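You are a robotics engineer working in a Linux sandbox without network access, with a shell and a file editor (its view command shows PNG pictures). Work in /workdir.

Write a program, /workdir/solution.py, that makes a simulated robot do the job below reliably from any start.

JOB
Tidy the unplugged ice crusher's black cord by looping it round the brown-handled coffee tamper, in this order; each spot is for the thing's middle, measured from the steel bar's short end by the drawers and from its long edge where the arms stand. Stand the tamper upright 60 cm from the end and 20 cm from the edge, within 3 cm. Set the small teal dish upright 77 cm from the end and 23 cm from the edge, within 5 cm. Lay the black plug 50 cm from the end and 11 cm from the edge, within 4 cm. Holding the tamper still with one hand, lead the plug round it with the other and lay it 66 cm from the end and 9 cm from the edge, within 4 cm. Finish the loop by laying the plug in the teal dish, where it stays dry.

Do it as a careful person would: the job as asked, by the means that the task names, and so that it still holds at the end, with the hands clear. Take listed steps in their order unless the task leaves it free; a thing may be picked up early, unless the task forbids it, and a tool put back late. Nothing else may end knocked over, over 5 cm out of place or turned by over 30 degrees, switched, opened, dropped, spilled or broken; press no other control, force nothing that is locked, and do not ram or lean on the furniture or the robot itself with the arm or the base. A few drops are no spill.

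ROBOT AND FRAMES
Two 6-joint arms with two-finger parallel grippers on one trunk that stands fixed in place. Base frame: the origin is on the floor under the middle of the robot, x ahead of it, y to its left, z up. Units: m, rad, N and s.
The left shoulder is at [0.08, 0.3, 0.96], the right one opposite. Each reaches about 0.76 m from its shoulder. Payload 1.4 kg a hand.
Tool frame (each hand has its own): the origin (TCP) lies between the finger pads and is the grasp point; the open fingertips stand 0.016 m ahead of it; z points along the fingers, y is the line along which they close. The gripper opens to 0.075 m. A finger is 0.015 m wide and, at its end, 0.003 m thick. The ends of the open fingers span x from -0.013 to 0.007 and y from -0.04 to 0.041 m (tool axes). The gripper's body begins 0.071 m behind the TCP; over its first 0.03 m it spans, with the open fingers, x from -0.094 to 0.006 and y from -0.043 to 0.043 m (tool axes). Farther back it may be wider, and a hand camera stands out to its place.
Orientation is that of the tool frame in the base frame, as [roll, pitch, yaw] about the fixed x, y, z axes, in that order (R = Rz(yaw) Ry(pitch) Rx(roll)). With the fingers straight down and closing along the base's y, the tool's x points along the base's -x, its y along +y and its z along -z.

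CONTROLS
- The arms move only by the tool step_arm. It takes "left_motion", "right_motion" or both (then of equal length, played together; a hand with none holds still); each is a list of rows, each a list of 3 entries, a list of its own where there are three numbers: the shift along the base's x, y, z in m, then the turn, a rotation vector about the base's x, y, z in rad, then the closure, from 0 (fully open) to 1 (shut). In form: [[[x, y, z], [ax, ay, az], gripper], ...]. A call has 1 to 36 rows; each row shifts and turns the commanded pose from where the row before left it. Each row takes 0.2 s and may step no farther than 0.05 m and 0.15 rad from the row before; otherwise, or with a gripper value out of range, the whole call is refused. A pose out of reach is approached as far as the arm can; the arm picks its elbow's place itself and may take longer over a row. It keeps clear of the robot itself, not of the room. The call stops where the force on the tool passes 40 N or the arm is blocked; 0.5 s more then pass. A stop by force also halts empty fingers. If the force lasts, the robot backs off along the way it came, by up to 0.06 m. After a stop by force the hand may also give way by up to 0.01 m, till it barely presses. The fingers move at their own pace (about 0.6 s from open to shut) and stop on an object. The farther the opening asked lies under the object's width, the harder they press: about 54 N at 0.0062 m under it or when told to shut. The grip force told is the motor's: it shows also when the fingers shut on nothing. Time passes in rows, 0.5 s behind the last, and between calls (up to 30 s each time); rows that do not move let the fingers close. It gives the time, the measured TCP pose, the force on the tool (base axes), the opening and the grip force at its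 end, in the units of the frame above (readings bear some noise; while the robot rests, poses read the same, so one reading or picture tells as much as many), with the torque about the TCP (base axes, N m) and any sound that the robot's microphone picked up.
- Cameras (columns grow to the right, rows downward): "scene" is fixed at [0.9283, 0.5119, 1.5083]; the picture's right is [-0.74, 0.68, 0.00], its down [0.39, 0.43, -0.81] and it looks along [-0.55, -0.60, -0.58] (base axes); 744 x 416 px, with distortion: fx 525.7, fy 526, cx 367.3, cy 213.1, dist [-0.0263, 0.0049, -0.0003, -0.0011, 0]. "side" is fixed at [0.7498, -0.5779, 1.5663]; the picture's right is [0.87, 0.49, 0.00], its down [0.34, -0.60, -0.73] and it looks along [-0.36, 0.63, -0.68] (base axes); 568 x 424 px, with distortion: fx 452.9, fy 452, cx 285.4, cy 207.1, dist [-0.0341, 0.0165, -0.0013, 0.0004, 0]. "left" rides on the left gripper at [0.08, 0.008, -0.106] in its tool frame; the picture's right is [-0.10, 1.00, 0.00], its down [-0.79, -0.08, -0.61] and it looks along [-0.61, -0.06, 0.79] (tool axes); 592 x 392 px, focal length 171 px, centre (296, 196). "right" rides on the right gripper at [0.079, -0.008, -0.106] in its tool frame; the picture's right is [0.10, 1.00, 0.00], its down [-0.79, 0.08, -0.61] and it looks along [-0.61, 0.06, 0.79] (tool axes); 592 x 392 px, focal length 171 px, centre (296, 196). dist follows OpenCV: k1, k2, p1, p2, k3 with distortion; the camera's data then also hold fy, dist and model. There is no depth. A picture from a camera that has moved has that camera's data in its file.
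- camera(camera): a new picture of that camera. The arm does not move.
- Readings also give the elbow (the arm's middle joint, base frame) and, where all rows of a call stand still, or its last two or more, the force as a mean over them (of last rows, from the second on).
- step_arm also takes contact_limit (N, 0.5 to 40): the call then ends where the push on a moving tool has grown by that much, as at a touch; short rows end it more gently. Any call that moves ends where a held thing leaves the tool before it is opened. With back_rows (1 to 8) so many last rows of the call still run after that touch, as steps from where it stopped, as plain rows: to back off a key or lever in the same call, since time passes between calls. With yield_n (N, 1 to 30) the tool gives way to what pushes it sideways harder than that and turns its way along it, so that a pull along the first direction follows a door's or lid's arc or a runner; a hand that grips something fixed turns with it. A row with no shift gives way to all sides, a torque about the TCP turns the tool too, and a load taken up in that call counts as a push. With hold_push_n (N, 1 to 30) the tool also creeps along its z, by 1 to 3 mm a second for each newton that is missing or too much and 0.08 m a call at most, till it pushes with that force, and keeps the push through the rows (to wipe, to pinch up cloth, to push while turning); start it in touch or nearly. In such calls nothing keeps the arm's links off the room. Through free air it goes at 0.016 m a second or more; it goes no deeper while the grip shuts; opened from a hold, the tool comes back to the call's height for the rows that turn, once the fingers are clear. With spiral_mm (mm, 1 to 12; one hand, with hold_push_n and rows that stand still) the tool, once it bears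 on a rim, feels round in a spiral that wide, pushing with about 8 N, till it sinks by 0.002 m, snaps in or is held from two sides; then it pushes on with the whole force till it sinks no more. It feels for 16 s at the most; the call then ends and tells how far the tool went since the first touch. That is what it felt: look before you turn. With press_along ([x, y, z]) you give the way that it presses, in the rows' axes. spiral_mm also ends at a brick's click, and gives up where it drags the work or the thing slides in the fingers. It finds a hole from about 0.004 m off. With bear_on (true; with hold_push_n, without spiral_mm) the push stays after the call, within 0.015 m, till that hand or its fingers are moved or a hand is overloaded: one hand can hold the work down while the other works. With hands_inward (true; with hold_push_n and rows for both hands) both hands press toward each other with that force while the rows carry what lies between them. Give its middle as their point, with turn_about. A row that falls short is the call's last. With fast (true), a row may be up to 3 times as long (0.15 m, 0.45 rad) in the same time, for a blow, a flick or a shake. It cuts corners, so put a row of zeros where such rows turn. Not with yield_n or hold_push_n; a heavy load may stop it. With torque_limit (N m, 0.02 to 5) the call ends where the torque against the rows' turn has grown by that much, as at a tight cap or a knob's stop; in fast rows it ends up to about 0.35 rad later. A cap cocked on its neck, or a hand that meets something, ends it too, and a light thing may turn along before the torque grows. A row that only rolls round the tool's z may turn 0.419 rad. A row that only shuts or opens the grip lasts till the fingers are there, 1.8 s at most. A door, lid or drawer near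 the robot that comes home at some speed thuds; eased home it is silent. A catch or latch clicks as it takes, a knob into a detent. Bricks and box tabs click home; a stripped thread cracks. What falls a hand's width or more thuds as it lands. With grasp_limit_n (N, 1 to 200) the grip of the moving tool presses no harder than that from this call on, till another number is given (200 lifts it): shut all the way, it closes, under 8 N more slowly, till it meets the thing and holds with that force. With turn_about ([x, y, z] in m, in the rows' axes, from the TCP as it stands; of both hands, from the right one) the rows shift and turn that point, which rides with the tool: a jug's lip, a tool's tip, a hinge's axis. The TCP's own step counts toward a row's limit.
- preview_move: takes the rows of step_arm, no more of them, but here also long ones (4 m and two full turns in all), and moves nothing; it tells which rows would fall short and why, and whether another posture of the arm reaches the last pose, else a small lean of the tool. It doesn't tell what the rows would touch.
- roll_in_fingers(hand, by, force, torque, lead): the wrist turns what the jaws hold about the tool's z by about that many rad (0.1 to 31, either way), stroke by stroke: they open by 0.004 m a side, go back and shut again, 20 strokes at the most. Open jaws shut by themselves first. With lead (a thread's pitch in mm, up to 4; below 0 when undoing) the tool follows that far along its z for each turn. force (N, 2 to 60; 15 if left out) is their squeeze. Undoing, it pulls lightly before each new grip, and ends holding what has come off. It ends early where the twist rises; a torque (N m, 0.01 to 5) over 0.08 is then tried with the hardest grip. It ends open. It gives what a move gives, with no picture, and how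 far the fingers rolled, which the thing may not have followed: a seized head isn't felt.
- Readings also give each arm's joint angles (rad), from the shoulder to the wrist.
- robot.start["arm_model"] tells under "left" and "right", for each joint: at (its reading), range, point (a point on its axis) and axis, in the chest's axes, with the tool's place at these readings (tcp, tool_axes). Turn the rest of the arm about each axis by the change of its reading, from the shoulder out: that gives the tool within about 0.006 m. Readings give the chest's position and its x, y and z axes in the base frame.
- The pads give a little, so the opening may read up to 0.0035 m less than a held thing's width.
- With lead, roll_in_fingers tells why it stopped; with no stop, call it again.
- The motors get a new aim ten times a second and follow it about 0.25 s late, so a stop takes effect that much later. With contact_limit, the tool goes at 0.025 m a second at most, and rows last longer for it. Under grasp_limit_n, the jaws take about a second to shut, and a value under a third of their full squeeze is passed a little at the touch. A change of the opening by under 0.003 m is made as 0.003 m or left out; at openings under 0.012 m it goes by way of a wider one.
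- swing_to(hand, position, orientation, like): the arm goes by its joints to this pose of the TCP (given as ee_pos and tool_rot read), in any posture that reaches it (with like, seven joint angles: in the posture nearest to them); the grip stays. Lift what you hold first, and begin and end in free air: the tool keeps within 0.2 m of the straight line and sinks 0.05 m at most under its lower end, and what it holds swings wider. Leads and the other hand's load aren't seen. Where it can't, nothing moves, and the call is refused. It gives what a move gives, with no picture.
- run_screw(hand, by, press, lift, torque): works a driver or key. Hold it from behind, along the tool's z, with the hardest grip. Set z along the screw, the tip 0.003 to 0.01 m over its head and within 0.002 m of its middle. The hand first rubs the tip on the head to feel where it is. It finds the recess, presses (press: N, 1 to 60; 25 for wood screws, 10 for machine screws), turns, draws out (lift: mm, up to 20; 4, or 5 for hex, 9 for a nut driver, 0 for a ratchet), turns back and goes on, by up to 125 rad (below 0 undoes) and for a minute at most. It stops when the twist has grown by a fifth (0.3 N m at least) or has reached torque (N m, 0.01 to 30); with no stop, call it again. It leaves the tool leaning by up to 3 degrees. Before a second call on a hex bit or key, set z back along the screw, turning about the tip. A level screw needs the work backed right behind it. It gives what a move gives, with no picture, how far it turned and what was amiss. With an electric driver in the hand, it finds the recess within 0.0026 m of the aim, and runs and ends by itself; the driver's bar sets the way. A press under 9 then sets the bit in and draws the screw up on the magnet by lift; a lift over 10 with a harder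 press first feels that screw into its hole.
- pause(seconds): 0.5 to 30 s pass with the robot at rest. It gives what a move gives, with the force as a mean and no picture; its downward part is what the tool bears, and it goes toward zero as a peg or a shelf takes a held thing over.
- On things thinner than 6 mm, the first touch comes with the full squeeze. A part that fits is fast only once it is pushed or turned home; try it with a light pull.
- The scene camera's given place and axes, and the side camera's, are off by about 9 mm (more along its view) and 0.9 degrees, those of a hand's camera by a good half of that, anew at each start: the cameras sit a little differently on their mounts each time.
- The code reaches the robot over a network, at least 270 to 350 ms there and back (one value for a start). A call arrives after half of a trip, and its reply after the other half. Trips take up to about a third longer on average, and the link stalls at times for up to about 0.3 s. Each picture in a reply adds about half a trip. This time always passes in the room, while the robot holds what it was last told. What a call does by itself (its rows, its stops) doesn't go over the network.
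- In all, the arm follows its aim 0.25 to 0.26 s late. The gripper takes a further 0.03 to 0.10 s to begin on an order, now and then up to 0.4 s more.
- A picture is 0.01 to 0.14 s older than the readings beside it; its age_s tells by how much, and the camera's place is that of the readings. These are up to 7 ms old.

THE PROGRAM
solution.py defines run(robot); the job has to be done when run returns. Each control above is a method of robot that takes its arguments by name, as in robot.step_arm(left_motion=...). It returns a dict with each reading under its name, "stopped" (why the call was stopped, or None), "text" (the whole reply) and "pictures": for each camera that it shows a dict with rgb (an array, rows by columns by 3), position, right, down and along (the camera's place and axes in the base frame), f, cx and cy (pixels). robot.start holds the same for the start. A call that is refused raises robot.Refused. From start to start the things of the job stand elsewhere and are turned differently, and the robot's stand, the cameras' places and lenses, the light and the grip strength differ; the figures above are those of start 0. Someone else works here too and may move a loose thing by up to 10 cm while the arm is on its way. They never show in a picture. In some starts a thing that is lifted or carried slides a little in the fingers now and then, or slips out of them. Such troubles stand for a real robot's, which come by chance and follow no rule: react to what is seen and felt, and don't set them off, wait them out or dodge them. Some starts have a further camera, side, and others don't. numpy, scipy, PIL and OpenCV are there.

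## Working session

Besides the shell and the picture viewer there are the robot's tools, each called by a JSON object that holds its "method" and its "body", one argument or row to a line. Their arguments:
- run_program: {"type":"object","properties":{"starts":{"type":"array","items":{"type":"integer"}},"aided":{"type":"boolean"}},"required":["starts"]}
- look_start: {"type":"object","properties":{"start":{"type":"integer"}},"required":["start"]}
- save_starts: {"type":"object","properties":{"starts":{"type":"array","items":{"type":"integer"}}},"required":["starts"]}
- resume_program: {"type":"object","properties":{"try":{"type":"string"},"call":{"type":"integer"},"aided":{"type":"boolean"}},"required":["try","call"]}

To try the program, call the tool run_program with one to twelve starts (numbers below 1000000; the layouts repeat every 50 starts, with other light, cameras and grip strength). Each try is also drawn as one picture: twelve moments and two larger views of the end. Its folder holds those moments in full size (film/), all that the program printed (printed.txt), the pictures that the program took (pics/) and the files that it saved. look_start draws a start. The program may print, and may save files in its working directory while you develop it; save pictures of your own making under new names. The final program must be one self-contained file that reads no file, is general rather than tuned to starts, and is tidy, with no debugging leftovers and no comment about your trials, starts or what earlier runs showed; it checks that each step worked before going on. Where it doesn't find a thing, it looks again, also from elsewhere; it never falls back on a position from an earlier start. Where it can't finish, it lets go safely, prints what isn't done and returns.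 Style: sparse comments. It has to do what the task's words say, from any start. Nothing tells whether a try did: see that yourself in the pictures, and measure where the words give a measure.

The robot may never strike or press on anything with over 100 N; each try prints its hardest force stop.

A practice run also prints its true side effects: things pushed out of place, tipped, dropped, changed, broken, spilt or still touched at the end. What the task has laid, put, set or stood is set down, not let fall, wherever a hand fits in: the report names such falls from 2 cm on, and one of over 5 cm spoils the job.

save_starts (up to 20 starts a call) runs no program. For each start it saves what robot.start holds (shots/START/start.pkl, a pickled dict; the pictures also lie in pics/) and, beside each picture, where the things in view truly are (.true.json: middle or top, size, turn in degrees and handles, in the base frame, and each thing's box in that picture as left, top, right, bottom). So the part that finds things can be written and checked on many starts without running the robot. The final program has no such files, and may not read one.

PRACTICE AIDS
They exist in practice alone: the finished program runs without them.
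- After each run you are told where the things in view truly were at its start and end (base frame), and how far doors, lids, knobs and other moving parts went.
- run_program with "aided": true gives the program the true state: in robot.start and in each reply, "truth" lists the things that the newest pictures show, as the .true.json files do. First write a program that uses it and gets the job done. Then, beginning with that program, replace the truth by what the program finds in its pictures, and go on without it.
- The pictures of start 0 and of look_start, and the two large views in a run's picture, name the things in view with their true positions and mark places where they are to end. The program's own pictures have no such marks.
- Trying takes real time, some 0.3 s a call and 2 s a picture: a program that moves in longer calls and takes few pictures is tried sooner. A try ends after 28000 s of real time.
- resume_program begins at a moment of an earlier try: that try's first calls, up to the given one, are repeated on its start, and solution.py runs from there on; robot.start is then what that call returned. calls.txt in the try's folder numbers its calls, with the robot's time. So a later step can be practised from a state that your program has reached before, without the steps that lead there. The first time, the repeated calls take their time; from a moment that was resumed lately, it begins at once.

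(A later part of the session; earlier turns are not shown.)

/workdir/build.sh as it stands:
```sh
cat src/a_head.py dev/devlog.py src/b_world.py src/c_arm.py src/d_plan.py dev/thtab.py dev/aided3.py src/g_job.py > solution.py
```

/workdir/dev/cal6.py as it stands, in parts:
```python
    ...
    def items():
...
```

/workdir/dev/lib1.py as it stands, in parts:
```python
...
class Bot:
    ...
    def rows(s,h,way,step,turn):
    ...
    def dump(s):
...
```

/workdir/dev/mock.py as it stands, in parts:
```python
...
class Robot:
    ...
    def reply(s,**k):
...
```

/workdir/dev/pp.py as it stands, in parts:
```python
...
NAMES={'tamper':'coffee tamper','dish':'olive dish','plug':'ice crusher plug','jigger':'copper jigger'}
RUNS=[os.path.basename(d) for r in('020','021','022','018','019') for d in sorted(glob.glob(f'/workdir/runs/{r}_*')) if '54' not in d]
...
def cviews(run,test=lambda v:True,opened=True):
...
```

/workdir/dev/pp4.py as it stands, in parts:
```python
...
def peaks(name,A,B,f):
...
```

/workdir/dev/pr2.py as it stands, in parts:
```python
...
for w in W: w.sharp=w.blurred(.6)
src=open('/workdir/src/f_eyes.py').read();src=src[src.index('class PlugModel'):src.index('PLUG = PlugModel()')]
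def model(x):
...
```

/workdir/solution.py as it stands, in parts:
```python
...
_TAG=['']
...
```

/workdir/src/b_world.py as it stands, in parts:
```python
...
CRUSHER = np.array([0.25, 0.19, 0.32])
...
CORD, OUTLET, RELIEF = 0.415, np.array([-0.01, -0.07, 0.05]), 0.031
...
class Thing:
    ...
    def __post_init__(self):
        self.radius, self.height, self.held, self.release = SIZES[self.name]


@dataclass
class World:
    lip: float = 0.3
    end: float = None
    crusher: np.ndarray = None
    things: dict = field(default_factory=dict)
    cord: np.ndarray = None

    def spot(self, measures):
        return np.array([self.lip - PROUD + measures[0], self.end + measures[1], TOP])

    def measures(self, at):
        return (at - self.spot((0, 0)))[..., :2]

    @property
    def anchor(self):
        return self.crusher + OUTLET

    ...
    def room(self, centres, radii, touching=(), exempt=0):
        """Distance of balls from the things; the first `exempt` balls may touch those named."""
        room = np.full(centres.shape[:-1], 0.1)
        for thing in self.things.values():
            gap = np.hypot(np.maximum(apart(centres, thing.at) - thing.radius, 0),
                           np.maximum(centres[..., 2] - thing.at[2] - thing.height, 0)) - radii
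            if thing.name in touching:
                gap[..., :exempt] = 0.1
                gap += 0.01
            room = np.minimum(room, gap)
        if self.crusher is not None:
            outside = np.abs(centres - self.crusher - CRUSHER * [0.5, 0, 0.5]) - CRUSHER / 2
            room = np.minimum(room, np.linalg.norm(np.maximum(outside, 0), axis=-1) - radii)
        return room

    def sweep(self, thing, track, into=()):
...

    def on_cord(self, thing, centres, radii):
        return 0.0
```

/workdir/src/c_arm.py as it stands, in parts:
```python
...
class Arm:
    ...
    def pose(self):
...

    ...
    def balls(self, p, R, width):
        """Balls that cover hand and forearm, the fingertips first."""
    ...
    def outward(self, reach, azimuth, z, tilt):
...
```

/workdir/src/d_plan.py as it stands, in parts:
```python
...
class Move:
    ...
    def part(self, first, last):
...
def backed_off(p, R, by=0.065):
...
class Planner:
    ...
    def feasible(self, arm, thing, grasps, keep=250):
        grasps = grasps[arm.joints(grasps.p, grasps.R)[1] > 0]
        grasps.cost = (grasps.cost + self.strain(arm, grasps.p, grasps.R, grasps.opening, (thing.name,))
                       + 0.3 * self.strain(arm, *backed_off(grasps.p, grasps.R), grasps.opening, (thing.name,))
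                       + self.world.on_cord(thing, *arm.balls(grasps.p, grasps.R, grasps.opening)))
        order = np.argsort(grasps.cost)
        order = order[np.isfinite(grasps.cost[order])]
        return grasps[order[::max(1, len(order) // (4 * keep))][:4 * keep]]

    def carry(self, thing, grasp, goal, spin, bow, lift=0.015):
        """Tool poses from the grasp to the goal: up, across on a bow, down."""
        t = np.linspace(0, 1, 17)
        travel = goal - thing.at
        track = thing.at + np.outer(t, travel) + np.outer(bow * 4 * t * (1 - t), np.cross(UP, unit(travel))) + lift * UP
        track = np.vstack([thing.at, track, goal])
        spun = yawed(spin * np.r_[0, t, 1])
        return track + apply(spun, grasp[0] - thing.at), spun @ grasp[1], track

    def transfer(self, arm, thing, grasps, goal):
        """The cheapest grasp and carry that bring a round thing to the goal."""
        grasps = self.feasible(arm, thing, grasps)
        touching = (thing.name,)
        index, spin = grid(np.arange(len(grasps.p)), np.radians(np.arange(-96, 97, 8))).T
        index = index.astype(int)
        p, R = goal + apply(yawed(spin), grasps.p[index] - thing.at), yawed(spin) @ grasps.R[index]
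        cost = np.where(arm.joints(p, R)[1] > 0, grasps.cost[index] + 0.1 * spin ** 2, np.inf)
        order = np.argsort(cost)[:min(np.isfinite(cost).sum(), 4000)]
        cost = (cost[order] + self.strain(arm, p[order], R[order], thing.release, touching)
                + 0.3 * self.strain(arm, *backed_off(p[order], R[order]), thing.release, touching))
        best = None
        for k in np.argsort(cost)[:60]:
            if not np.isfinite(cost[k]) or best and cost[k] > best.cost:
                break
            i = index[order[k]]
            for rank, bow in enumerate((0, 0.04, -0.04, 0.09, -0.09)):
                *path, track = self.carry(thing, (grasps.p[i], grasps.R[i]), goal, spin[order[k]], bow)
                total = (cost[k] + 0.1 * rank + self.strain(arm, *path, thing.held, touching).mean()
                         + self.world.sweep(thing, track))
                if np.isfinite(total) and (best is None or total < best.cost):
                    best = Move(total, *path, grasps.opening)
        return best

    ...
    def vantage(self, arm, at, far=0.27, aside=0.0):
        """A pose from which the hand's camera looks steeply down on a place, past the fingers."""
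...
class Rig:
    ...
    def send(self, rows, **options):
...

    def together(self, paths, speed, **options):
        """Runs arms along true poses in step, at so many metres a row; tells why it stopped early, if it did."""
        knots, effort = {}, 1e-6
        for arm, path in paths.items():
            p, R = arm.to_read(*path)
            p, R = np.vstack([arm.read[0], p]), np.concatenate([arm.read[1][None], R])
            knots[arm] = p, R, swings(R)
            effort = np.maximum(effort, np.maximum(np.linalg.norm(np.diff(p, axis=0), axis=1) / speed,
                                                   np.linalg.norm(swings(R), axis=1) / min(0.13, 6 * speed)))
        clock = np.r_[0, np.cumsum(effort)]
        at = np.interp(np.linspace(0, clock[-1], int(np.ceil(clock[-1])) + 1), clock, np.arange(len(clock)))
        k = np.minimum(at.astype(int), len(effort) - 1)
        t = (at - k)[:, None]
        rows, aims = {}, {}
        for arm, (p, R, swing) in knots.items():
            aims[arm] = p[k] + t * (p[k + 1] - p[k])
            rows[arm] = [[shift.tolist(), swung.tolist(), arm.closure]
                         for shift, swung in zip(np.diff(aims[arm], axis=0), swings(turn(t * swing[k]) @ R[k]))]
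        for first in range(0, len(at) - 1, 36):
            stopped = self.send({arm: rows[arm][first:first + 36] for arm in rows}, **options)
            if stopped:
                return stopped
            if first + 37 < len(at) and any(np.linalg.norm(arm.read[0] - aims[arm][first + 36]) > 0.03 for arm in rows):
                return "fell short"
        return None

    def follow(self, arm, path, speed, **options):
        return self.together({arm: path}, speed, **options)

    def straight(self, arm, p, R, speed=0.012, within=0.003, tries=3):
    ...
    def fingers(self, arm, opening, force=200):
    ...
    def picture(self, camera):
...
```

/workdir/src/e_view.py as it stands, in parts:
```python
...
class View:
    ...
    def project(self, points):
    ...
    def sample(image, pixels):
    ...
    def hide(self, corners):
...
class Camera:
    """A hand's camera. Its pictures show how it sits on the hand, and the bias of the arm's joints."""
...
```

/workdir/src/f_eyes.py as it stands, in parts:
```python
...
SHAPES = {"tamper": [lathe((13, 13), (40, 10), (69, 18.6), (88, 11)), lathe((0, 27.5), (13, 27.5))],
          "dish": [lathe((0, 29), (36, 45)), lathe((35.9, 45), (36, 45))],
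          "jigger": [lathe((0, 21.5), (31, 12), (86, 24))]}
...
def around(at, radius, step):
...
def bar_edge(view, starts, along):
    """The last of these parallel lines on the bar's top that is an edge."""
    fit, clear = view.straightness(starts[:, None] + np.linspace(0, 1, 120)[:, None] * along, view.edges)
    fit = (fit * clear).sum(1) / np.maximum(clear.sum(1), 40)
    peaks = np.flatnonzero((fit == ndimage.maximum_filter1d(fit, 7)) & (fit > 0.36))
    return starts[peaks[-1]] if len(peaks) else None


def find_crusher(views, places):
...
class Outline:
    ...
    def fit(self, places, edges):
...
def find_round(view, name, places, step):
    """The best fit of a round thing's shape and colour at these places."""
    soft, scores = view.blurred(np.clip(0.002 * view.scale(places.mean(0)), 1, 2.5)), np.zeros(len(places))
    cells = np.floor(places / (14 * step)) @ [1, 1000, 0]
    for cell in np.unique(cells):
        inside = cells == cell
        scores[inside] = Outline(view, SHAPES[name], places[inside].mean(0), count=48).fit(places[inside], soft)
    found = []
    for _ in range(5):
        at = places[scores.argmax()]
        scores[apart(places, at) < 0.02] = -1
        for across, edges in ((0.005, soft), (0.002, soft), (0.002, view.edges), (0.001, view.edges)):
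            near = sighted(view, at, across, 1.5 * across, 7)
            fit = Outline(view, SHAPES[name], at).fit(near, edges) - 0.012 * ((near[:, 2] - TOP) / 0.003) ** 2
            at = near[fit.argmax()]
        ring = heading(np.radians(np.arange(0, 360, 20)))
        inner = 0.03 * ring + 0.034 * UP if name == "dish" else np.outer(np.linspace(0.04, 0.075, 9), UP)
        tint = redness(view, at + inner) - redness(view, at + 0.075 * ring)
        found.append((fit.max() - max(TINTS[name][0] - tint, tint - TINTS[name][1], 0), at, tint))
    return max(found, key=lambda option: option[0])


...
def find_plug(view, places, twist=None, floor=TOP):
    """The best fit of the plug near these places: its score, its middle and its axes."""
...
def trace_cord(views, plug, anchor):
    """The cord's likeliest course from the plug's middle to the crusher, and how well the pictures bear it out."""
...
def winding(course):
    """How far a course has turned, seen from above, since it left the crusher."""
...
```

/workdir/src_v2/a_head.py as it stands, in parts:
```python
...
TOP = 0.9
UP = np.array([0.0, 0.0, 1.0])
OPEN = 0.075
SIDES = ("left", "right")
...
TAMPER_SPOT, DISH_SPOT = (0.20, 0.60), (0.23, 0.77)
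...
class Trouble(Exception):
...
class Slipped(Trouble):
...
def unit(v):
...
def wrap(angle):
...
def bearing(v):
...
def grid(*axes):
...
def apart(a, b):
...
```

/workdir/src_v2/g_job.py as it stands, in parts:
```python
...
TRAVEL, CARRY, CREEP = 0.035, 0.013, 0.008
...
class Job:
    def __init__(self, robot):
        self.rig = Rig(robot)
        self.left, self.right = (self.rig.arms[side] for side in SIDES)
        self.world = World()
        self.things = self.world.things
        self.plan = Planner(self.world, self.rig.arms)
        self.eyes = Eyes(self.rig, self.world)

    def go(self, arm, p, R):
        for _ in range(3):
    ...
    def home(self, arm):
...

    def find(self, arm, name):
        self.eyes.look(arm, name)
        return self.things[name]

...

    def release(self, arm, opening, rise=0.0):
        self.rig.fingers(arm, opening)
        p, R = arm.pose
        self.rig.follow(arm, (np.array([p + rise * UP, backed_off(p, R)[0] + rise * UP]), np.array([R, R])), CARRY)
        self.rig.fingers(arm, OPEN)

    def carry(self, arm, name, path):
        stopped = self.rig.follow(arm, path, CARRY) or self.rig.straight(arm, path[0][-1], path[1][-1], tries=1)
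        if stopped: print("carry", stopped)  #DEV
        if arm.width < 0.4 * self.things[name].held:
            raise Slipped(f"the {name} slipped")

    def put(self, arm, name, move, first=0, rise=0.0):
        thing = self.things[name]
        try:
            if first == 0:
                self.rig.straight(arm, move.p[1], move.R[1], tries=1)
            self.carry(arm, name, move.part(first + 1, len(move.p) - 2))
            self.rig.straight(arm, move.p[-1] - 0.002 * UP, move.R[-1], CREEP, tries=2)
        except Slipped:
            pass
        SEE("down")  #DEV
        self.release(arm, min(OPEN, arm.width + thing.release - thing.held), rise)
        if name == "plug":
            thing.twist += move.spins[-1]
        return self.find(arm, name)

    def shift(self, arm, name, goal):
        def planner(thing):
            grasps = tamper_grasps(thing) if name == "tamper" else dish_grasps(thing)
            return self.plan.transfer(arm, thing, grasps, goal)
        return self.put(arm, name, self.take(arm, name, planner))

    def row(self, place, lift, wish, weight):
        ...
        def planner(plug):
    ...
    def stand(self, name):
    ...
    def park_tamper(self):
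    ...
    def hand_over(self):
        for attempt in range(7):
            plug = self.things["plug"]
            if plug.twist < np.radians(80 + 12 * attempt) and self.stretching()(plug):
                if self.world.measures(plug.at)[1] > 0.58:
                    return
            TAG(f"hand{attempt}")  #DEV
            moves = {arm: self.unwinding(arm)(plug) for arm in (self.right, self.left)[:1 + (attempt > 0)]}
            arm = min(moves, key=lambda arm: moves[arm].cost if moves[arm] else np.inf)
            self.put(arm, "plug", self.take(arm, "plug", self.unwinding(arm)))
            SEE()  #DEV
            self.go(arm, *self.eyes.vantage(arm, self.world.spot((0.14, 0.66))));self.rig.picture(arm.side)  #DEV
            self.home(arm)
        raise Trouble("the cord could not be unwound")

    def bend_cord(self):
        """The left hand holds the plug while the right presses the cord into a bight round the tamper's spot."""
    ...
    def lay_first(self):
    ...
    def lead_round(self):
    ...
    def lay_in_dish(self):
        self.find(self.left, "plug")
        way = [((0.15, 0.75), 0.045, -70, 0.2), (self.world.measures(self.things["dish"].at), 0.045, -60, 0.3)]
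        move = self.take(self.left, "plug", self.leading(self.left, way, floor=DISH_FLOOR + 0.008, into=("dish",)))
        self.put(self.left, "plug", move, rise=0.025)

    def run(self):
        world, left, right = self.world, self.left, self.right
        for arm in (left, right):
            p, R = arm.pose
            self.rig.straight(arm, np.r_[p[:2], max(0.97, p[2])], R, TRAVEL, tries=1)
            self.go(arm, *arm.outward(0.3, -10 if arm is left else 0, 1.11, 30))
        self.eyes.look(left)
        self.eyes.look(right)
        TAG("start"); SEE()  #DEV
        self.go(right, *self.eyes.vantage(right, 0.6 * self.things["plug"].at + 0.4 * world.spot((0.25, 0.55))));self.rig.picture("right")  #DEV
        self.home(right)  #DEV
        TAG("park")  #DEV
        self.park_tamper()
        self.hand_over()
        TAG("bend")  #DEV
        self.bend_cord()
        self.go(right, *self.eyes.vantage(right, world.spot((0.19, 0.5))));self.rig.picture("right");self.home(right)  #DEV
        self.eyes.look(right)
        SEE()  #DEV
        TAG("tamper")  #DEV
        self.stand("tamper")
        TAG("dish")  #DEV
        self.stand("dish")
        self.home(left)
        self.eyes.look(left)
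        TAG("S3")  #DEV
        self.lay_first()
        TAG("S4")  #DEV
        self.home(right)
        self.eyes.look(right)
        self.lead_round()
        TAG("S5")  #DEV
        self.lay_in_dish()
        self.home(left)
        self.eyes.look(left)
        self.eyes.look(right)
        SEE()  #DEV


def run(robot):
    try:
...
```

View /workdir/view/m.png

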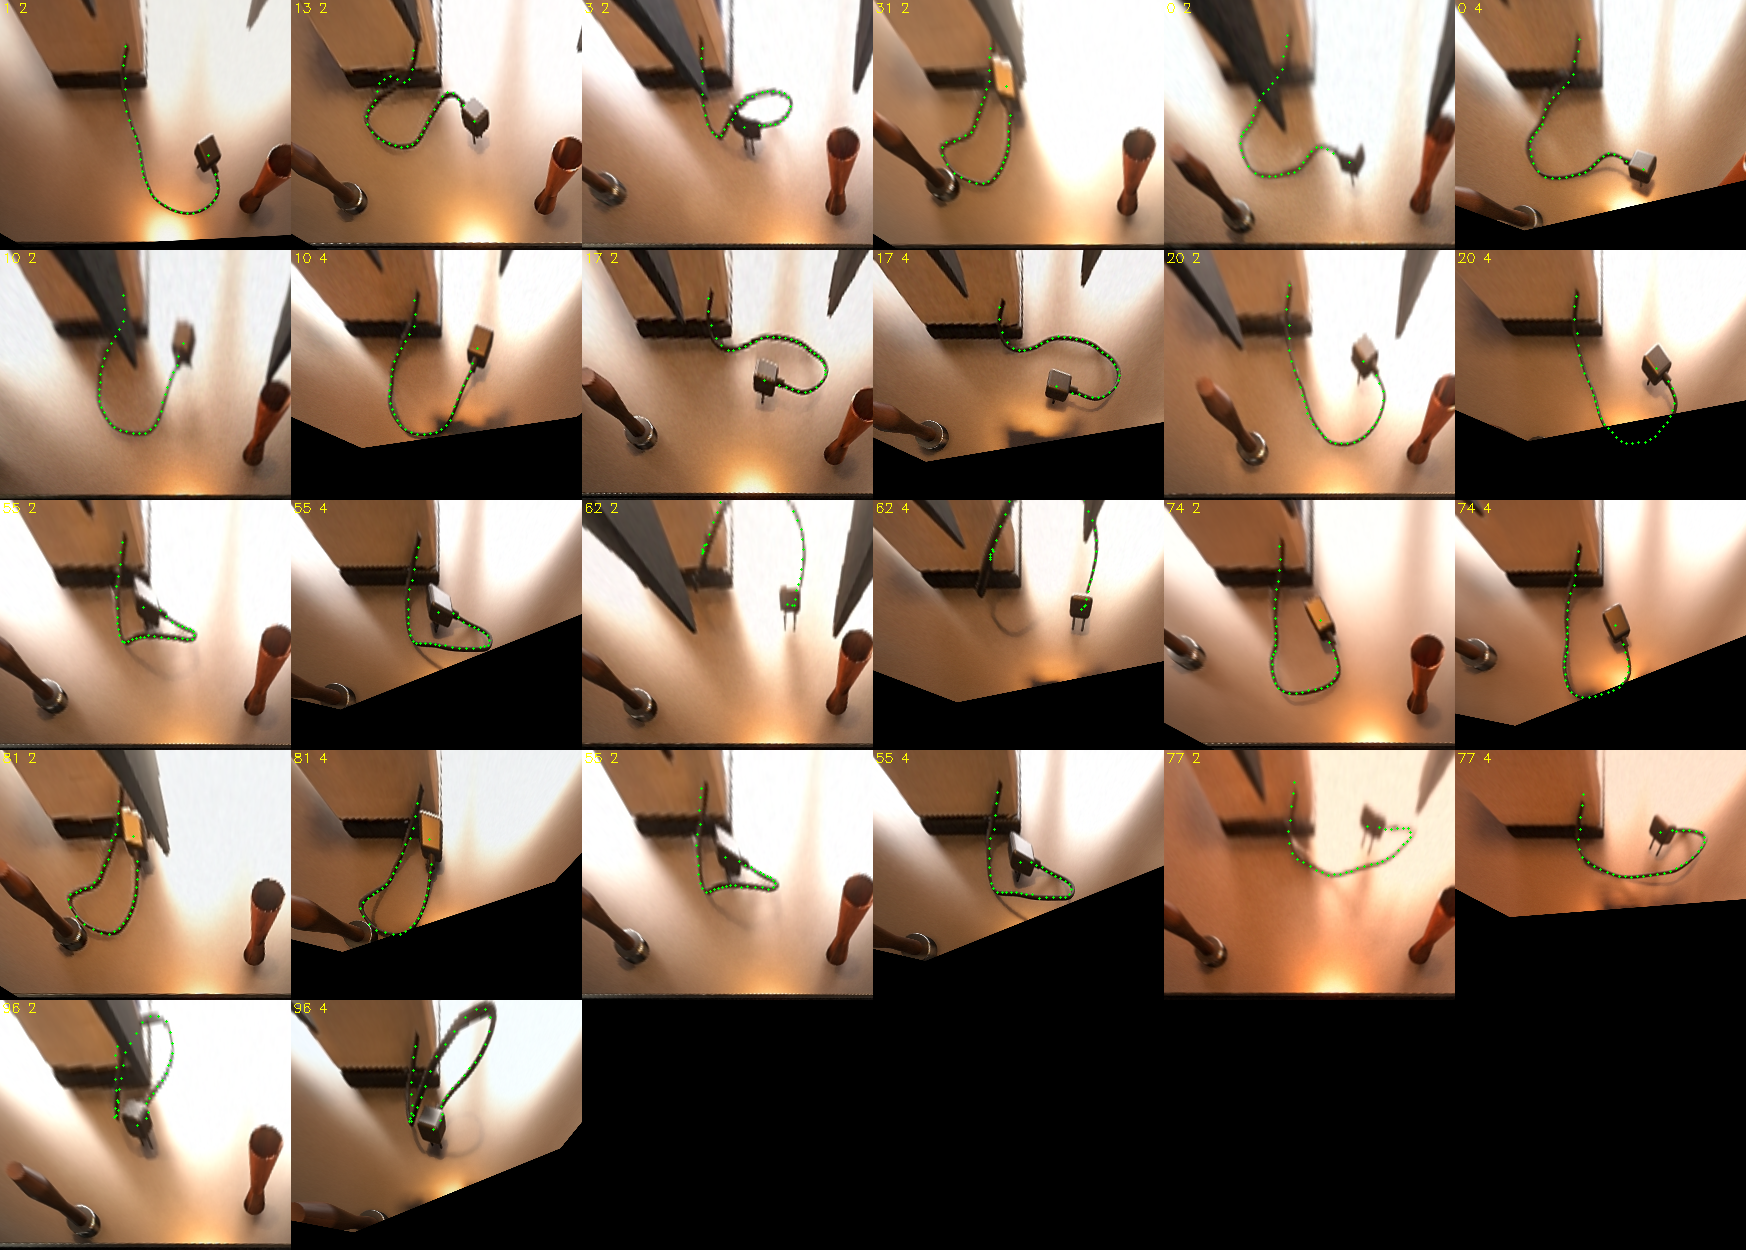

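```bash
cd /workdir && export OMP_NUM_THREADS=1 && cat dev/prc.py dev/pr3.py; (python3 dev/pr3.py 0 2 q & SUB="[-30, 0, 30]=>[-80, -55, -28, 0, 25]" python3 dev/pr3.py 0 2 q; wait)
```

```text
from pp import *
np.set_printoptions(suppress=True,linewidth=150)
def refs():
    return [d for i in '01' for d in pickle.load(open(f'/workdir/dev/pref_{i}.pkl','rb'))]
def mk(d):
    w=View(d['pic']);w.clear=np.unpackbits(d['clear']).reshape(392,592).astype(np.float32);return w
def show(d,w,m,A,txt,txt2='',N=160,half=.06):
    c=np.array(d['t']['centre']);u=w.project(c);h=int(half*w.scale(c))
    im=cv2.resize((255*(cv2.getRectSubPix(w.rgb,(2*h,2*h),tuple(u))/255.)**.6).astype(np.uint8),(N,N),interpolation=cv2.INTER_CUBIC)
    p,f=PLUG.template(w,m[None],A[None])
    for q,g in zip((p[0]-u)*N/2/h+N/2-.5,f[0]):
        if abs(g).sum()>0: cv2.circle(im,tuple(np.round(q*16).astype(int)),16,(0,255,0) if abs(g[2:]).sum()>0 else (0,200,255),-1,cv2.LINE_AA,4)
    im=im[::-1,::-1].copy();cv2.putText(im,f"{d['run'][9:]} {d['k']} {txt}",(3,12),0,.4,(255,255,0),1);cv2.putText(im,txt2,(3,N-5),0,.4,(255,255,0),1);return im
if __name__=='__main__':
    D=refs();print(len(D),np.percentile([d['s'] for d in D],[2,10,50,90]).round(2))
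    D=[d for d in D if np.linalg.norm(d['m']-d['pic']['position'])<.2]
    save('/workdir/view/m.png',tile([show(d,mk(d),d['m'],d['A'],f"{d['s']:.2f}",str((d['off']*1000).round()),250,.045) for d in D[::len(D)//18][:18]],6))
from prc import *
from multiprocessing import Pool
def one(i):
    d=D[i];rng=np.random.default_rng(i);w=mk(d);t=d['t'];at=np.r_[t['centre'][:2],TOP];t0=time.time()
    places=around(at+np.r_[rng.normal(size=2)*.015,0],.06,.003);places=places[w.sample(w.clear,w.project(places+.025*UP))>0]
    s,m,A=find_plug(w,places,bearing(-d['A'][:,1])+rng.normal()*.35,TOP+.007*d['dish']);t0=time.time()-t0
    ref=np.array(t['centre'])+.0095*d['A'][:,2];ray=unit(ref-w.origin);e=m-ref
    raw=lambda m,A:(lambda p,f:(w.sample(w.blurred(.5),p)*f).sum())(*PLUG.template(w,m[None],A[None]))
    ang=lambda k:np.degrees(np.arccos(np.clip(A[:,k]@d['A'][:,k],-1,1)))
    return dict(s=s,m=m,A=A,e=np.array([s,e@ray*1000,np.linalg.norm(e-ray*(e@ray))*1000,ang(1),min(ang(0),180-ang(0))]),gain=raw(m,A)-raw(d['m'],d['A']),time=t0,dist=np.linalg.norm(ref-w.origin))
D=refs()[int(sys.argv[1])::int(sys.argv[2])]
R=Pool(2).map(one,range(len(D)))
for r in R: r['bad']=max(abs(r['e'][1:])/[14+12*(r['dist']>.25),12,35,35])
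if len(sys.argv)>3:
    E=np.array([r['e'] for r in R]);far=np.array([r['dist']>.25 for r in R]);ok=~np.array([d['dish'] for d in D]);pos=(abs(E[:,1])>14+12*far)|(E[:,2]>12);th=np.percentile(E[ok,0],12)
    print(os.environ.get('SUB','')[-60:].ljust(60),'pos',(pos&ok).sum(),'confident',(pos&ok&(E[:,0]>th)).sum(),round(th,2),'head',((E[:,3]>35)&ok).sum(),'roll',((E[:,4]>35)&ok).sum(),'range',np.percentile(E[~far&ok,1],[16,50,84]).round(1));sys.exit()
print(len(D),'time',np.mean([r['time'] for r in R]).round(2))
for near in(1,0):
    X=[r for r in R if (r['dist']<.25)==near];print('near' if near else 'far',len(X),'bad',sum(r['bad']>1 for r in X),'of which search',sum(r['bad']>1 and r['gain']<0 for r in X));print(np.percentile([r['e'] for r in X],[5,16,50,84,95],axis=0).round(2).T)
M=sorted([(r['dist'],i) for i,r in enumerate(R) if (abs(r["e"][1])>14+12*(r["dist"]>.25) or r["e"][2]>12 or r["e"][3]>40) and not D[i]["dish"]])[:45]
save('/workdir/view/m.png',tile([show(D[i],mk(D[i]),R[i]['m'],R[i]['A'],f"{R[i]['s']:.2f} {R[i]['gain']:+.2f}",str(R[i]['e'][1:].round().astype(int))) for _,i in M],9))
                                                             pos 13 confident 7 0.28 head 16 roll 24 range [-2.   2.2  6.3]
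[-30, 0, 30]=>[-80, -55, -28, 0, 25]                         pos 9 confident 5 0.28 head 19 roll 30 range [-1.1  2.4  7.4]
```

```bash
cd /workdir && export OMP_NUM_THREADS=1 && cat > dev/q7.py <<'E'
from pp import *
for run in RUNS[:23]:
    o_=[run]
    for v in cviews(run,lambda v:v['k']==2 or v['tag']=='start' and v['cam']=='right'):
        w=v['w'];c=v['T']['steel bar top']['top'];cr=np.array([c[0]-.04,c[1]-.55,TOP]);anchor=cr+OUTLET
        W=World(c[0]-.36,c[1]-1.143,cr,{n:Thing(n,np.r_[v['T'][NAMES[n]]['centre'][:2],TOP]) for n in SHAPES})
        places=around(np.r_[anchor[:2],TOP],.46,.005);places=places[(places[:,0]>W.lip)&(W.room(places+.02*UP,np.zeros(1))>.012)]
        places=places[(w.sample(w.clear,w.project(places+.02*UP))>.5)&(unit(places-w.origin)[:,2]<-.33)]
        t=time.time();s,m,a=find_plug(w,places);tr=np.array(v['T'][NAMES['plug']]['centre'])
        o_+=[f"| {s:.2f}",((m-.0095*a[:,2]-tr)*1000).round(),round(np.degrees(wrap(bearing(-a[:,1])-np.radians(v['T'][NAMES['plug']]['yaw']-90))))]
    print(*o_,round(time.time()-t,1))
E
python3 dev/q7.py
```

```text
020_start1 | 0.48 [5. 3. 1.] 5 0.8
020_start13 | 0.38 [ 2. -1.  0.] -1 0.9
020_start3 | 0.28 [-17. -11.   4.] -38 0.8
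020_start31 | 0.28 [-104.  202.   -0.] -117 0.8
021_start0 | 0.34 [ 6. -3.  1.] 2 | 0.37 [ 2.  2. -1.] 0 0.8
021_start10 | 0.34 [-7.  3.  2.] -168 | 0.43 [11. -4. -4.] -4 0.9
021_start17 | 0.30 [-13.   2.   2.] 9 | 0.47 [ 2. -0.  3.] 1 0.8
021_start20 | 0.35 [18. -2. -1.] 17 | 0.42 [ 7.  2. -5.] 0 0.8
021_start55 | 0.33 [75. 22.  1.] -140 | 0.31 [3. 2. 1.] 2 0.8
021_start62 | 0.42 [ 2. -4. -1.] -178 | 0.53 [ 2.  2. -4.] 6 0.7
021_start74 | 0.29 [-45. -19.   5.] -93 | 0.45 [ 6.  2. -5.] 3 0.8
021_start81 | 0.26 [-105.  198.    0.] -120 | 0.32 [-5. -3.  0.] 0 0.8
022_start55 | 0.31 [-21. -20.   2.] 105 | 0.32 [3. 3. 2.] 2 0.7
022_start77 | 0.34 [-2. -5. -1.] -166 | 0.42 [-0. -1. -2.] 2 0.8
022_start96 | 0.30 [ 1. -2.  1.] 7 | 0.37 [ 2.  1. -0.] 4 0.8
018_start0 | 0.33 [ 6. -2.  1.] 6 0.9
018_start13 | 0.37 [ 4. -1.  0.] -4 1.1
019_start1 | 0.47 [ 8.  8. -3.] 6 0.9
019_start12 | 0.42 [-1. -3. -0.] 2 0.8
019_start17 | 0.31 [-13.   1.   2.] 9 1.0
019_start3 | 0.28 [-6. -3. -2.] -177 1.0
019_start31 | 0.27 [-102.  204.   -0.] 62 0.9
019_start5 | 0.31 [-94. 252.   1.] -33 1.0
```

```bash
cd /workdir && cp -r src src_v3 && python3 - <<'E'
s=open('src/f_eyes.py').read()
s=s.replace('[-30, 0, 30]','[-80, -55, -28, 0, 25]')
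s=s.replace('''    peaks = np.flatnonzero((fit == ndimage.maximum_filter1d(fit, 7)) & (fit > 0.36))
    return starts[peaks[-1]] if len(peaks) else None''','''    peaks = np.flatnonzero((fit == ndimage.maximum_filter1d(fit, 7)) & (fit > 0.31))
    return starts[max(peaks[peaks > peaks[-1] - 9], key=fit.__getitem__)] if len(peaks) else None''')
s=s.replace('''TINTS[name][1], 0), at, tint))''','''TINTS[name][1], 0), at))''')
s+='''

# The scores from which a fit counts.
SURE = {"tamper": 0.25, "dish": 0.22, "jigger": 0.3, "plug": 0.3, "crusher": 0.12, "cord": 0.3}
BALL = unit(grid(*[[-1.0, 0, 1]] * 3))


class Eyes:
    def __init__(self, rig, world):
        self.rig, self.world, self.things = rig, world, world.things
        self.cameras = {arm: Camera(arm, rig.robot.start["pictures"][side]) for side, arm in rig.arms.items()}
        LOG("start", None, 0, rig.robot.start)  #DEV

    def view(self, arm):
        view = self.cameras[arm].view(self.rig.picture(arm.side))
        mate = self.rig.arms[SIDES[arm.side == "left"]]
        for centre, radius in zip(*mate.balls(*mate.pose, mate.width)):
            view.hide(centre + 0.85 * radius * BALL)
        KEEP(view, arm)  #DEV
        return view

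    def sight(self, view, name, near, radius, twist=None):
        """The best fit of a thing within a radius of a place, where this view looks down on the bar."""
        step = np.clip(0.011 * np.linalg.norm(near - view.origin), 0.0025, 0.005)
        places = around(np.r_[near[:2], TOP], radius, step)
        places = places[(places[:, 0] > self.world.lip - 0.01) & (self.world.off_crusher(places) > 0.012)
                        & (unit(places - view.origin)[:, 2] < -0.33)
                        & (np.abs(view.project(places + 0.025 * UP) - view.centre) < view.centre).all(1)]
        if name == "plug":
            places = places[view.sample(view.clear, view.project(places + 0.025 * UP)) > 0]
            for other in self.things.values():
                if other.name != name:
                    places = places[apart(places, other.at) > other.radius]
        if not len(places):
            return Thing(name, near, 0.0)
        if name != "plug":
            score, at = find_round(view, name, places, step)
            return Thing(name, np.r_[at[:2] - 0.0025 * unit(at - view.origin)[:2], TOP], score)
        score, middle, axes = find_plug(view, places, twist)
        middle = middle - 0.002 * unit(middle - view.origin)
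        twist = bearing(-axes[:, 1]) if twist is None else twist + wrap(bearing(-axes[:, 1]) - twist)
        return Thing(name, np.r_[middle[:2] - 0.0095 * axes[:2, 2], TOP], score, middle, axes, twist)

    def update(self, view, name, radius=0.13):
        """Looks for a thing where it should be, then farther off; tells whether it is seen."""
        old = self.things[name]
        found = self.sight(view, name, old.at, 0.035, old.twist)
        found.score += 0.05 * (apart(found.at, old.at) < 0.012)
        if found.score < SURE[name] + 0.09:
            found = max(found, self.sight(view, name, old.at, radius, old.twist), key=lambda thing: thing.score)
        SAW(found, old)  #DEV
        if found.score > SURE[name]:
            self.things[name] = found
        return found.score > SURE[name]

    def survey(self, views):
        """Finds the bar's edges and what stands on it in a view from each hand; names what is still missing."""
        world = self.world
        lips = [bar_edge(view, grid(np.arange(0.2, 0.62, 0.001), [view.origin[1] - 0.3], [TOP]), [0, 0.6, 0]) for view in views]
        if any(lip is None for lip in lips) or abs(lips[0][0] - lips[1][0]) > 0.015:
            return "bar's long edge"
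        world.lip = (lips[0][0] + lips[1][0]) / 2
        end = bar_edge(views[1], grid([world.lip + 0.02], np.arange(-1, -0.3, 0.001), [TOP]), [0.45, 0, 0])
        if end is None:
            return "bar's short end"
        world.end = end[1]
        crusher, score = find_crusher(views, world.spot((0, 0)) + grid(np.arange(0.1, 0.55, 0.005), np.arange(0.2, 1.1, 0.005), [0]))
        if score < SURE["crusher"]:
            return "ice crusher"
        world.crusher = crusher
        for name in SHAPES:
            for view in views:
                found = self.sight(view, name, np.r_[world.lip + 0.1, view.origin[1], TOP], 0.42)
                if found.score > (self.things[name].score if name in self.things else SURE[name]):
                    self.things[name] = found
            if name in self.things: SAW(self.things[name], None)  #DEV
        return next((name for name in SHAPES if name not in self.things), None)

    def follow_cord(self, views):
        """Finds the plug and the cord's course to it; tells whether the pictures bear them out."""
        world, old = self.world, self.things.get("plug")
        near, radius = (old.at, 0.13) if old else (world.anchor, CORD + 0.05)
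        options = []
        for view in views[-2:]:
            plug = self.sight(view, "plug", near, radius if len(views) < 3 else CORD)
            if plug.score > SURE["plug"] - 0.05 and all(apart(plug.at, other.at) > 0.015 for _, other, _ in options):
                course, support = trace_cord(views, plug.middle, world.anchor)
                options.append((support, plug, course))
        support, plug, course = max(options, key=lambda option: option[0] + option[1].score, default=(0, None, None))
        NOTE("cord", [(round(s, 2), round(p.score, 2), round(np.degrees(winding(c)))) for s, p, c in options], old and np.degrees(old.twist))  #DEV
        if support < SURE["cord"]:
            return False
        plug = max((self.sight(view, "plug", plug.at, 0.015, winding(course)) for view in views), key=lambda thing: thing.score)
        SAW(plug, old, course)  #DEV
        if plug.score > SURE["plug"] - 0.03:
            self.things["plug"], world.cord = plug, course
        return world.cord is course
'''
open('src/f_eyes.py','w').write(s)

s=open('src/b_world.py').read()
s=s.replace('''        if self.crusher is not None:
            outside = np.abs(centres - self.crusher - CRUSHER * [0.5, 0, 0.5]) - CRUSHER / 2
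            room = np.minimum(room, np.linalg.norm(np.maximum(outside, 0), axis=-1) - radii)
        return room
''','''        return room if self.crusher is None else np.minimum(room, self.off_crusher(centres) - radii)

    def off_crusher(self, points):
        outside = np.abs(points - self.crusher - CRUSHER * [0.5, 0, 0.5]) - CRUSHER / 2
        return np.linalg.norm(np.maximum(outside, 0), axis=-1)
''')
s=s[:s.index('    def on_cord(')]+'''    def on_cord(self, p, R, opening):
        """A cost for grasps whose fingers would come down or close on the cord."""
        if self.cord is None or apart(self.cord[-1], self.things["plug"].at) > 0.025:
            return 0.0
        local = (self.cord[:-3] - p[:, None]) @ R
        local[..., 1] = np.abs(local[..., 1])
        outside = np.abs(local - [-0.006, 0.012 + opening / 4, -0.012]) - [0.014, opening / 4 - 0.006, 0.03]
        return 5 * np.maximum(1 - np.linalg.norm(np.maximum(outside, 0), axis=-1).min(1) / 0.014, 0) ** 2

    def wrapped(self, at):
        """The angle by which the cord goes round a place, on its side toward the short end first."""
        return -wrap(np.diff(bearing(self.cord - at))).sum()
'''
open('src/b_world.py','w').write(s)
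s=open('src/d_plan.py').read()
s=s.replace("self.world.on_cord(thing, *arm.balls(grasps.p, grasps.R, grasps.opening)))","self.world.on_cord(grasps.p, grasps.R, grasps.opening))")
s=s.replace('''    def together(self, paths, speed, **options):''','''    def together(self, paths, speed, batch=36, slack=0.03):''')
s=s.replace('''        for first in range(0, len(at) - 1, 36):
            stopped = self.send({arm: rows[arm][first:first + 36] for arm in rows}, **options)
            if stopped:
                return stopped
            if first + 37 < len(at) and any(np.linalg.norm(arm.read[0] - aims[arm][first + 36]) > 0.03 for arm in rows):
                return "fell short"
        return None''','''        for first in range(0, len(at) - 1, batch):
            stopped = self.send({arm: rows[arm][first:first + batch] for arm in rows})
            if stopped:
                return stopped
            lags = {arm: arm.read[0] - aims[arm][min(first + batch, len(at) - 1)] for arm in rows}
            if batch < 36: NOTE("   lag", *lags.values())  #DEV
            if first + batch + 1 < len(at) and max(map(np.linalg.norm, lags.values())) > slack:
                self.send({arm: [[np.clip(lag / 4, -0.025, 0.025).tolist(), [0, 0, 0], arm.closure]] * 4 for arm, lag in lags.items()})
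                return "fell short"
        return None''')
s=s.replace("    def follow(self, arm, path, speed, **options):\n        return self.together({arm: path}, speed, **options)","    def follow(self, arm, path, speed, batch=36):\n        return self.together({arm: path}, speed, batch)")
open('src/d_plan.py','w').write(s)
E
cat > dev/devlog.py <<'E'
import pickle, time
_LOG=[]; _TRUTH={}; _OUT=open('notes.txt','w'); _LAST=[None]; _CAL={}; _TAG=['']; _NOW=[()]; _J=[None]; _ERR=[]
NAMES={'tamper':'coffee tamper','dish':'olive dish','plug':'ice crusher plug','jigger':'copper jigger'}
def LOG(kind,who,n,reply):
    for t in reply.get('truth') or []: _TRUTH[t['name']]=t
    if kind=='pic': _LOG.append((_TAG[0],reply,_LAST[0])); _NOW[0]=[t['name'] for t in reply.get('truth') or []]
    else:
        _LAST[0]={k:v for k,v in reply.items() if k not in('pictures','arm_model')}
        if kind=='start': _LOG.append(('start',reply,_LAST[0]))
        extra=[l for l in reply['text'].split('\n') if not l.startswith(('left_','right_','clock','chest','left joints','right joints','pictures'))]
        if who: NOTE(' ',kind,who,n,'t',reply['clock'],reply[who+'_ee_pos'],'F',reply[who+'_force'],'w',reply[who+'_gripper_width'],reply[who+'_grip_force'],reply['stopped'] or '',*extra)
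def NOTE(*a):
    print(*[np.round(x,3) if isinstance(x,(np.ndarray,float)) else x for x in a],file=_OUT,flush=True)
def TAG(t): _TAG[0]=t; NOTE('==',t)
def KEEP(w,arm):
    _CAL[len(_LOG)-1]=dict(origin=w.origin,axes=w.axes,clear=np.packbits(w.clear>0),turned=w.turned,support=w.support,pose=arm.pose,saw=[])
def UV(at): return (_J[0].world.measures(np.array(at))*1000).round().astype(int)
def SAW(th,old,course=None):
    k=max(_CAL);_CAL[k]['saw'].append(dict(th.__dict__,course=course,old=old and old.at));e=''
    if NAMES[th.name] in _NOW[0]: e='err '+str(((th.at-_TRUTH[NAMES[th.name]]['centre'])[:2]*1000).round())
    NOTE('saw',k,th.name,round(th.score,2),UV(th.at),'was',old and UV(old.at),'' if th.twist is None else round(np.degrees(th.twist)),e)
def SEE(sub=None):
    j=_J[0];tag=_TAG[0]
    if sub: _TAG[0]=tag+' '+sub
    j.rig.picture('scene');_TAG[0]=tag
    if sub: return
    p=j.things.get('plug');a=[tag,UV(p.at),'th',round(np.degrees(p.twist))]
    if _TRUTH:
        c=_TRUTH['steel bar top']['top'];o=np.array([c[0]-.375,c[1]-1.143,TOP]);f=lambda n:((np.array(_TRUTH[NAMES[n]]['centre'])-o)*1000).round().astype(int)
        a+=['true',f('plug')]+(['tamper',f('tamper')[:2],'dish',f('dish')[:2]] if tag=='S5' else [])
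    elif tag=='S5': a+=['tamper',UV(j.things['tamper'].at),'dish',UV(j.things['dish'].at)]
    print(*a);NOTE(*a)
def DUMP(): pickle.dump(_LOG,open('log.pkl','wb'));pickle.dump(_CAL,open('cal.pkl','wb'))
E
echo 'cat src/a_head.py dev/devlog.py src/b_world.py src/c_arm.py src/d_plan.py src/e_view.py src/f_eyes.py src/g_job.py > solution.py' > build.sh
python3 - <<'E'
s=open('/workdir/src/g_job.py').read()
a=s.index('    def find(self');b=s.index('    def release(self')
s=s[:a]+'''    def survey(self):
        for arm in self.arms:
            p, R = arm.pose
            self.rig.straight(arm, np.r_[p[:2], max(0.97, p[2])], R, TRAVEL, tries=1)
        for reach, swing, z, tilt in ((0.3, 0, 1.11, 30), (0.33, -12, 1.17, 22), (0.27, 10, 1.16, 32)):
            for arm in self.arms:
                self.go(arm, *arm.outward(reach, swing - 10 * (arm is self.left), z, tilt))
            missing = self.eyes.survey([self.eyes.view(arm) for arm in self.arms])
            if not missing:
                return
        if missing != "jigger":
            raise Trouble(f"the {missing} was not found")

    def find(self, arm, name):
        """Looks for a thing from where the hand is, then from one vantage after another."""
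        for far, aside, radius in ((0, 0, 0.13), (0.22, 0, 0.13), (0.24, 0.6, 0.15), (0.24, -0.6, 0.15), (0.4, 0, 0.3), (0.45, 0.5, 0.5)):
            if far:
                self.go(arm, *self.plan.vantage(arm, self.things[name].at, far, aside))
            if self.eyes.update(self.eyes.view(arm), name, radius):
                return self.things[name]
        raise Trouble(f"the {name} is not to be seen where it can be taken")

    def inspect(self, arm):
        """Finds the plug and traces the cord from above."""
        plug = self.things.get("plug")
        middle = (plug.at + self.world.anchor * [1, 1, 0] + TOP * UP) / 2 if plug else self.world.spot((0.2, 0.47))
        views = []
        for far, aside in ((0.37, -0.4), (0.37, 0.4), (0.3, 0), (0.44, -0.8), (0.44, 0.8)):
            self.go(arm, *self.plan.vantage(arm, middle, far, aside))
            views.append(self.eyes.view(arm))
            if len(views) > 1 and self.eyes.follow_cord(views):
                return
        raise Trouble("the plug and its cord were not found")

    def take(self, arm, name, planner, force=200):
        """Grips a thing as the planner says, after a close look, and gives the planned move."""
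        self.world.misses = []
        for attempt in range(8):
            thing = self.things[name]
            move = planner(thing)
            if move is None:
                raise Trouble(f"the {arm.side} hand can't move the {name}")
            NOTE("plan", name, arm.side, move.cost, "tilt", np.degrees(np.arccos(-move.R[0, 2, 2])), "y", move.R[0, :, 1])  #DEV
            self.go(arm, *backed_off(move.p[0], move.R[0]))
            near = arm.pose[0]
            seen = self.find(arm, name)
            shift = seen.centre - thing.centre
            askew = abs((seen.axes[:, 1] - thing.axes[:, 1]) @ move.R[0, :, 1]) if name == "plug" else 0
            if np.linalg.norm(shift) > 0.016 or askew > 0.4 + 0.1 * attempt:
                continue
            move.p[:2] += shift * [1, 1, 0]
            if np.linalg.norm(arm.pose[0] - near) > 0.01:
                self.go(arm, *backed_off(move.p[0], move.R[0]))
            self.rig.fingers(arm, move.opening)
            self.rig.straight(arm, *backed_off(move.p[0], move.R[0], 0.03), tries=1)
            self.rig.straight(arm, move.p[0], move.R[0])
            self.rig.fingers(arm, 0, force)
            self.eyes.view(arm)  #DEV
            if arm.width > 0.4 * thing.held:
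                move.p = move.p + arm.pose[0] - move.p[0]
                return move
            print("missed", name, arm.width)  #DEV
            self.world.misses.append(move.R[0])
            self.release(arm, move.opening)
            self.find(arm, name)
        raise Trouble(f"the {name} could not be gripped")

'''+s[b:]
s=s.replace('''        self.left, self.right = (self.rig.arms[side] for side in SIDES)''','''        self.left, self.right = self.arms = [self.rig.arms[side] for side in SIDES]''')
s=s.replace('''        self.eyes = Eyes(self.rig, self.world)
''','''        self.eyes = Eyes(self.rig, self.world)
        _J[0] = self  #DEV
''')
a=s.index('    def carry(self');b=s.index('    def shift(self')
s=s[:a]+'''    def carry(self, arm, name, path):
        stopped = (self.rig.follow(arm, path, CARRY, 5 if name == "plug" else 36)
                   or self.rig.straight(arm, path[0][-1], path[1][-1], tries=1))
        if stopped: print("carry", stopped)  #DEV
        if stopped or arm.width < 0.4 * self.things[name].held:
            raise Slipped(f"the {name} slipped or is caught")

    def put(self, arm, name, move, first=0, rise=0.0):
        """Makes the rest of a move, or as much of it as goes, sets the thing down and finds it again."""
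        thing, last = self.things[name], len(move.p) - 1
        try:
            if first == 0:
                self.rig.straight(arm, move.p[1], move.R[1], tries=1)
            self.carry(arm, name, move.part(first + 1, last - 1))
            self.rig.straight(arm, move.p[-1] - 0.002 * UP, move.R[-1], CREEP, tries=2)
        except Slipped:
            last = np.linalg.norm(move.p - arm.pose[0], axis=1).argmin()
            if arm.width > 0.4 * thing.held:
                self.rig.straight(arm, arm.pose[0] - (move.track[last, 2] - TOP) * UP, arm.pose[1], CREEP, tries=1)
        SEE("down")  #DEV
        thing.at = np.r_[(move.track[last] + arm.pose[0] - move.p[last])[:2], TOP]
        if name == "plug":
            thing.twist += move.spins[last]
        self.release(arm, min(OPEN, arm.width + thing.release - thing.held), rise)
        return self.find(arm, name)

'''+s[b:]
s=s.replace('''            SEE()  #DEV
            self.go(arm, *self.eyes.vantage(arm, self.world.spot((0.14, 0.66))));self.rig.picture(arm.side)  #DEV
            self.home(arm)''','''            self.inspect(arm)
            SEE()  #DEV
            self.home(arm)''')
a=s.index('    def run(self):');b=s.index('def run(robot)')
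s=s[:a]+'''    def run(self):
        world, left, right = self.world, self.left, self.right
        self.survey()
        TAG("start")  #DEV
        self.inspect(right)
        self.home(right)
        SEE()  #DEV
        TAG("park")  #DEV
        self.park_tamper()
        self.hand_over()
        TAG("bend")  #DEV
        self.bend_cord()
        self.inspect(right)
        self.home(right)
        SEE()  #DEV
        print("wrap", np.degrees(world.wrapped(world.spot(TAMPER_SPOT))).round(), apart(world.cord, world.spot(TAMPER_SPOT)).min().round(3))  #DEV
        TAG("tamper")  #DEV
        self.stand("tamper")
        TAG("dish")  #DEV
        self.stand("dish")
        self.home(left)
        TAG("S3")  #DEV
        self.lay_first()
        TAG("S4")  #DEV
        self.inspect(right)
        print("wrap", np.degrees(world.wrapped(self.things["tamper"].at)).round())  #DEV
        self.home(right)
        self.lead_round()
        TAG("S5")  #DEV
        self.lay_in_dish()
        SEE()  #DEV


'''+s[b:]
s=s.replace('''        self.put(self.left, "plug", move, rise=0.025)
''','''        try:  #DEV
            self.put(self.left, "plug", move, rise=0.025)
        except Trouble as t: print(t)  #DEV
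        for aside in (-0.5, 0.5): self.go(self.left, *self.plan.vantage(self.left, self.things["dish"].at, 0.24, aside));self.eyes.view(self.left)  #DEV
        self.home(self.left)
''')
open('/workdir/src/g_job.py','w').write(s)
s=open('/workdir/src/b_world.py').read()
s=s.replace('''SIZES[self.name]
''','''SIZES[self.name]

    @property
    def centre(self):
        return self.at if self.middle is None else self.middle
''')
s=s.replace('''    cord: np.ndarray = None
''','''    cord: np.ndarray = None
    misses: list = field(default_factory=list)
''')
open('/workdir/src/b_world.py','w').write(s)
s=open('/workdir/src/d_plan.py').read()
s=s.replace("best = Move(total, *path, grasps.opening)","best = Move(total, *path, grasps.opening, track=track)")
s=s.replace('''                       + self.world.on_cord(grasps.p, grasps.R, grasps.opening))''','''                       + self.world.on_cord(grasps.p, grasps.R, grasps.opening)
                       + sum(2 * np.exp(2 * ((grasps.R * missed).sum((1, 2)) - 3)) for missed in self.world.misses))''')
open('/workdir/src/d_plan.py','w').write(s)
E
sh build.sh; python3 -c "import solution"; rm -f notes.txt; grep -n "optimize\|sparse\|csgraph" src/*.py
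```

```text
src/a_head.py:6:from scipy import ndimage, optimize, sparse
src/a_head.py:7:from scipy.sparse import csgraph
```

```bash
cd /workdir && sed -i 's/from scipy import ndimage, optimize, sparse/from scipy import ndimage/; /csgraph/d' src/a_head.py && sh build.sh
```

```text
(no output)
```

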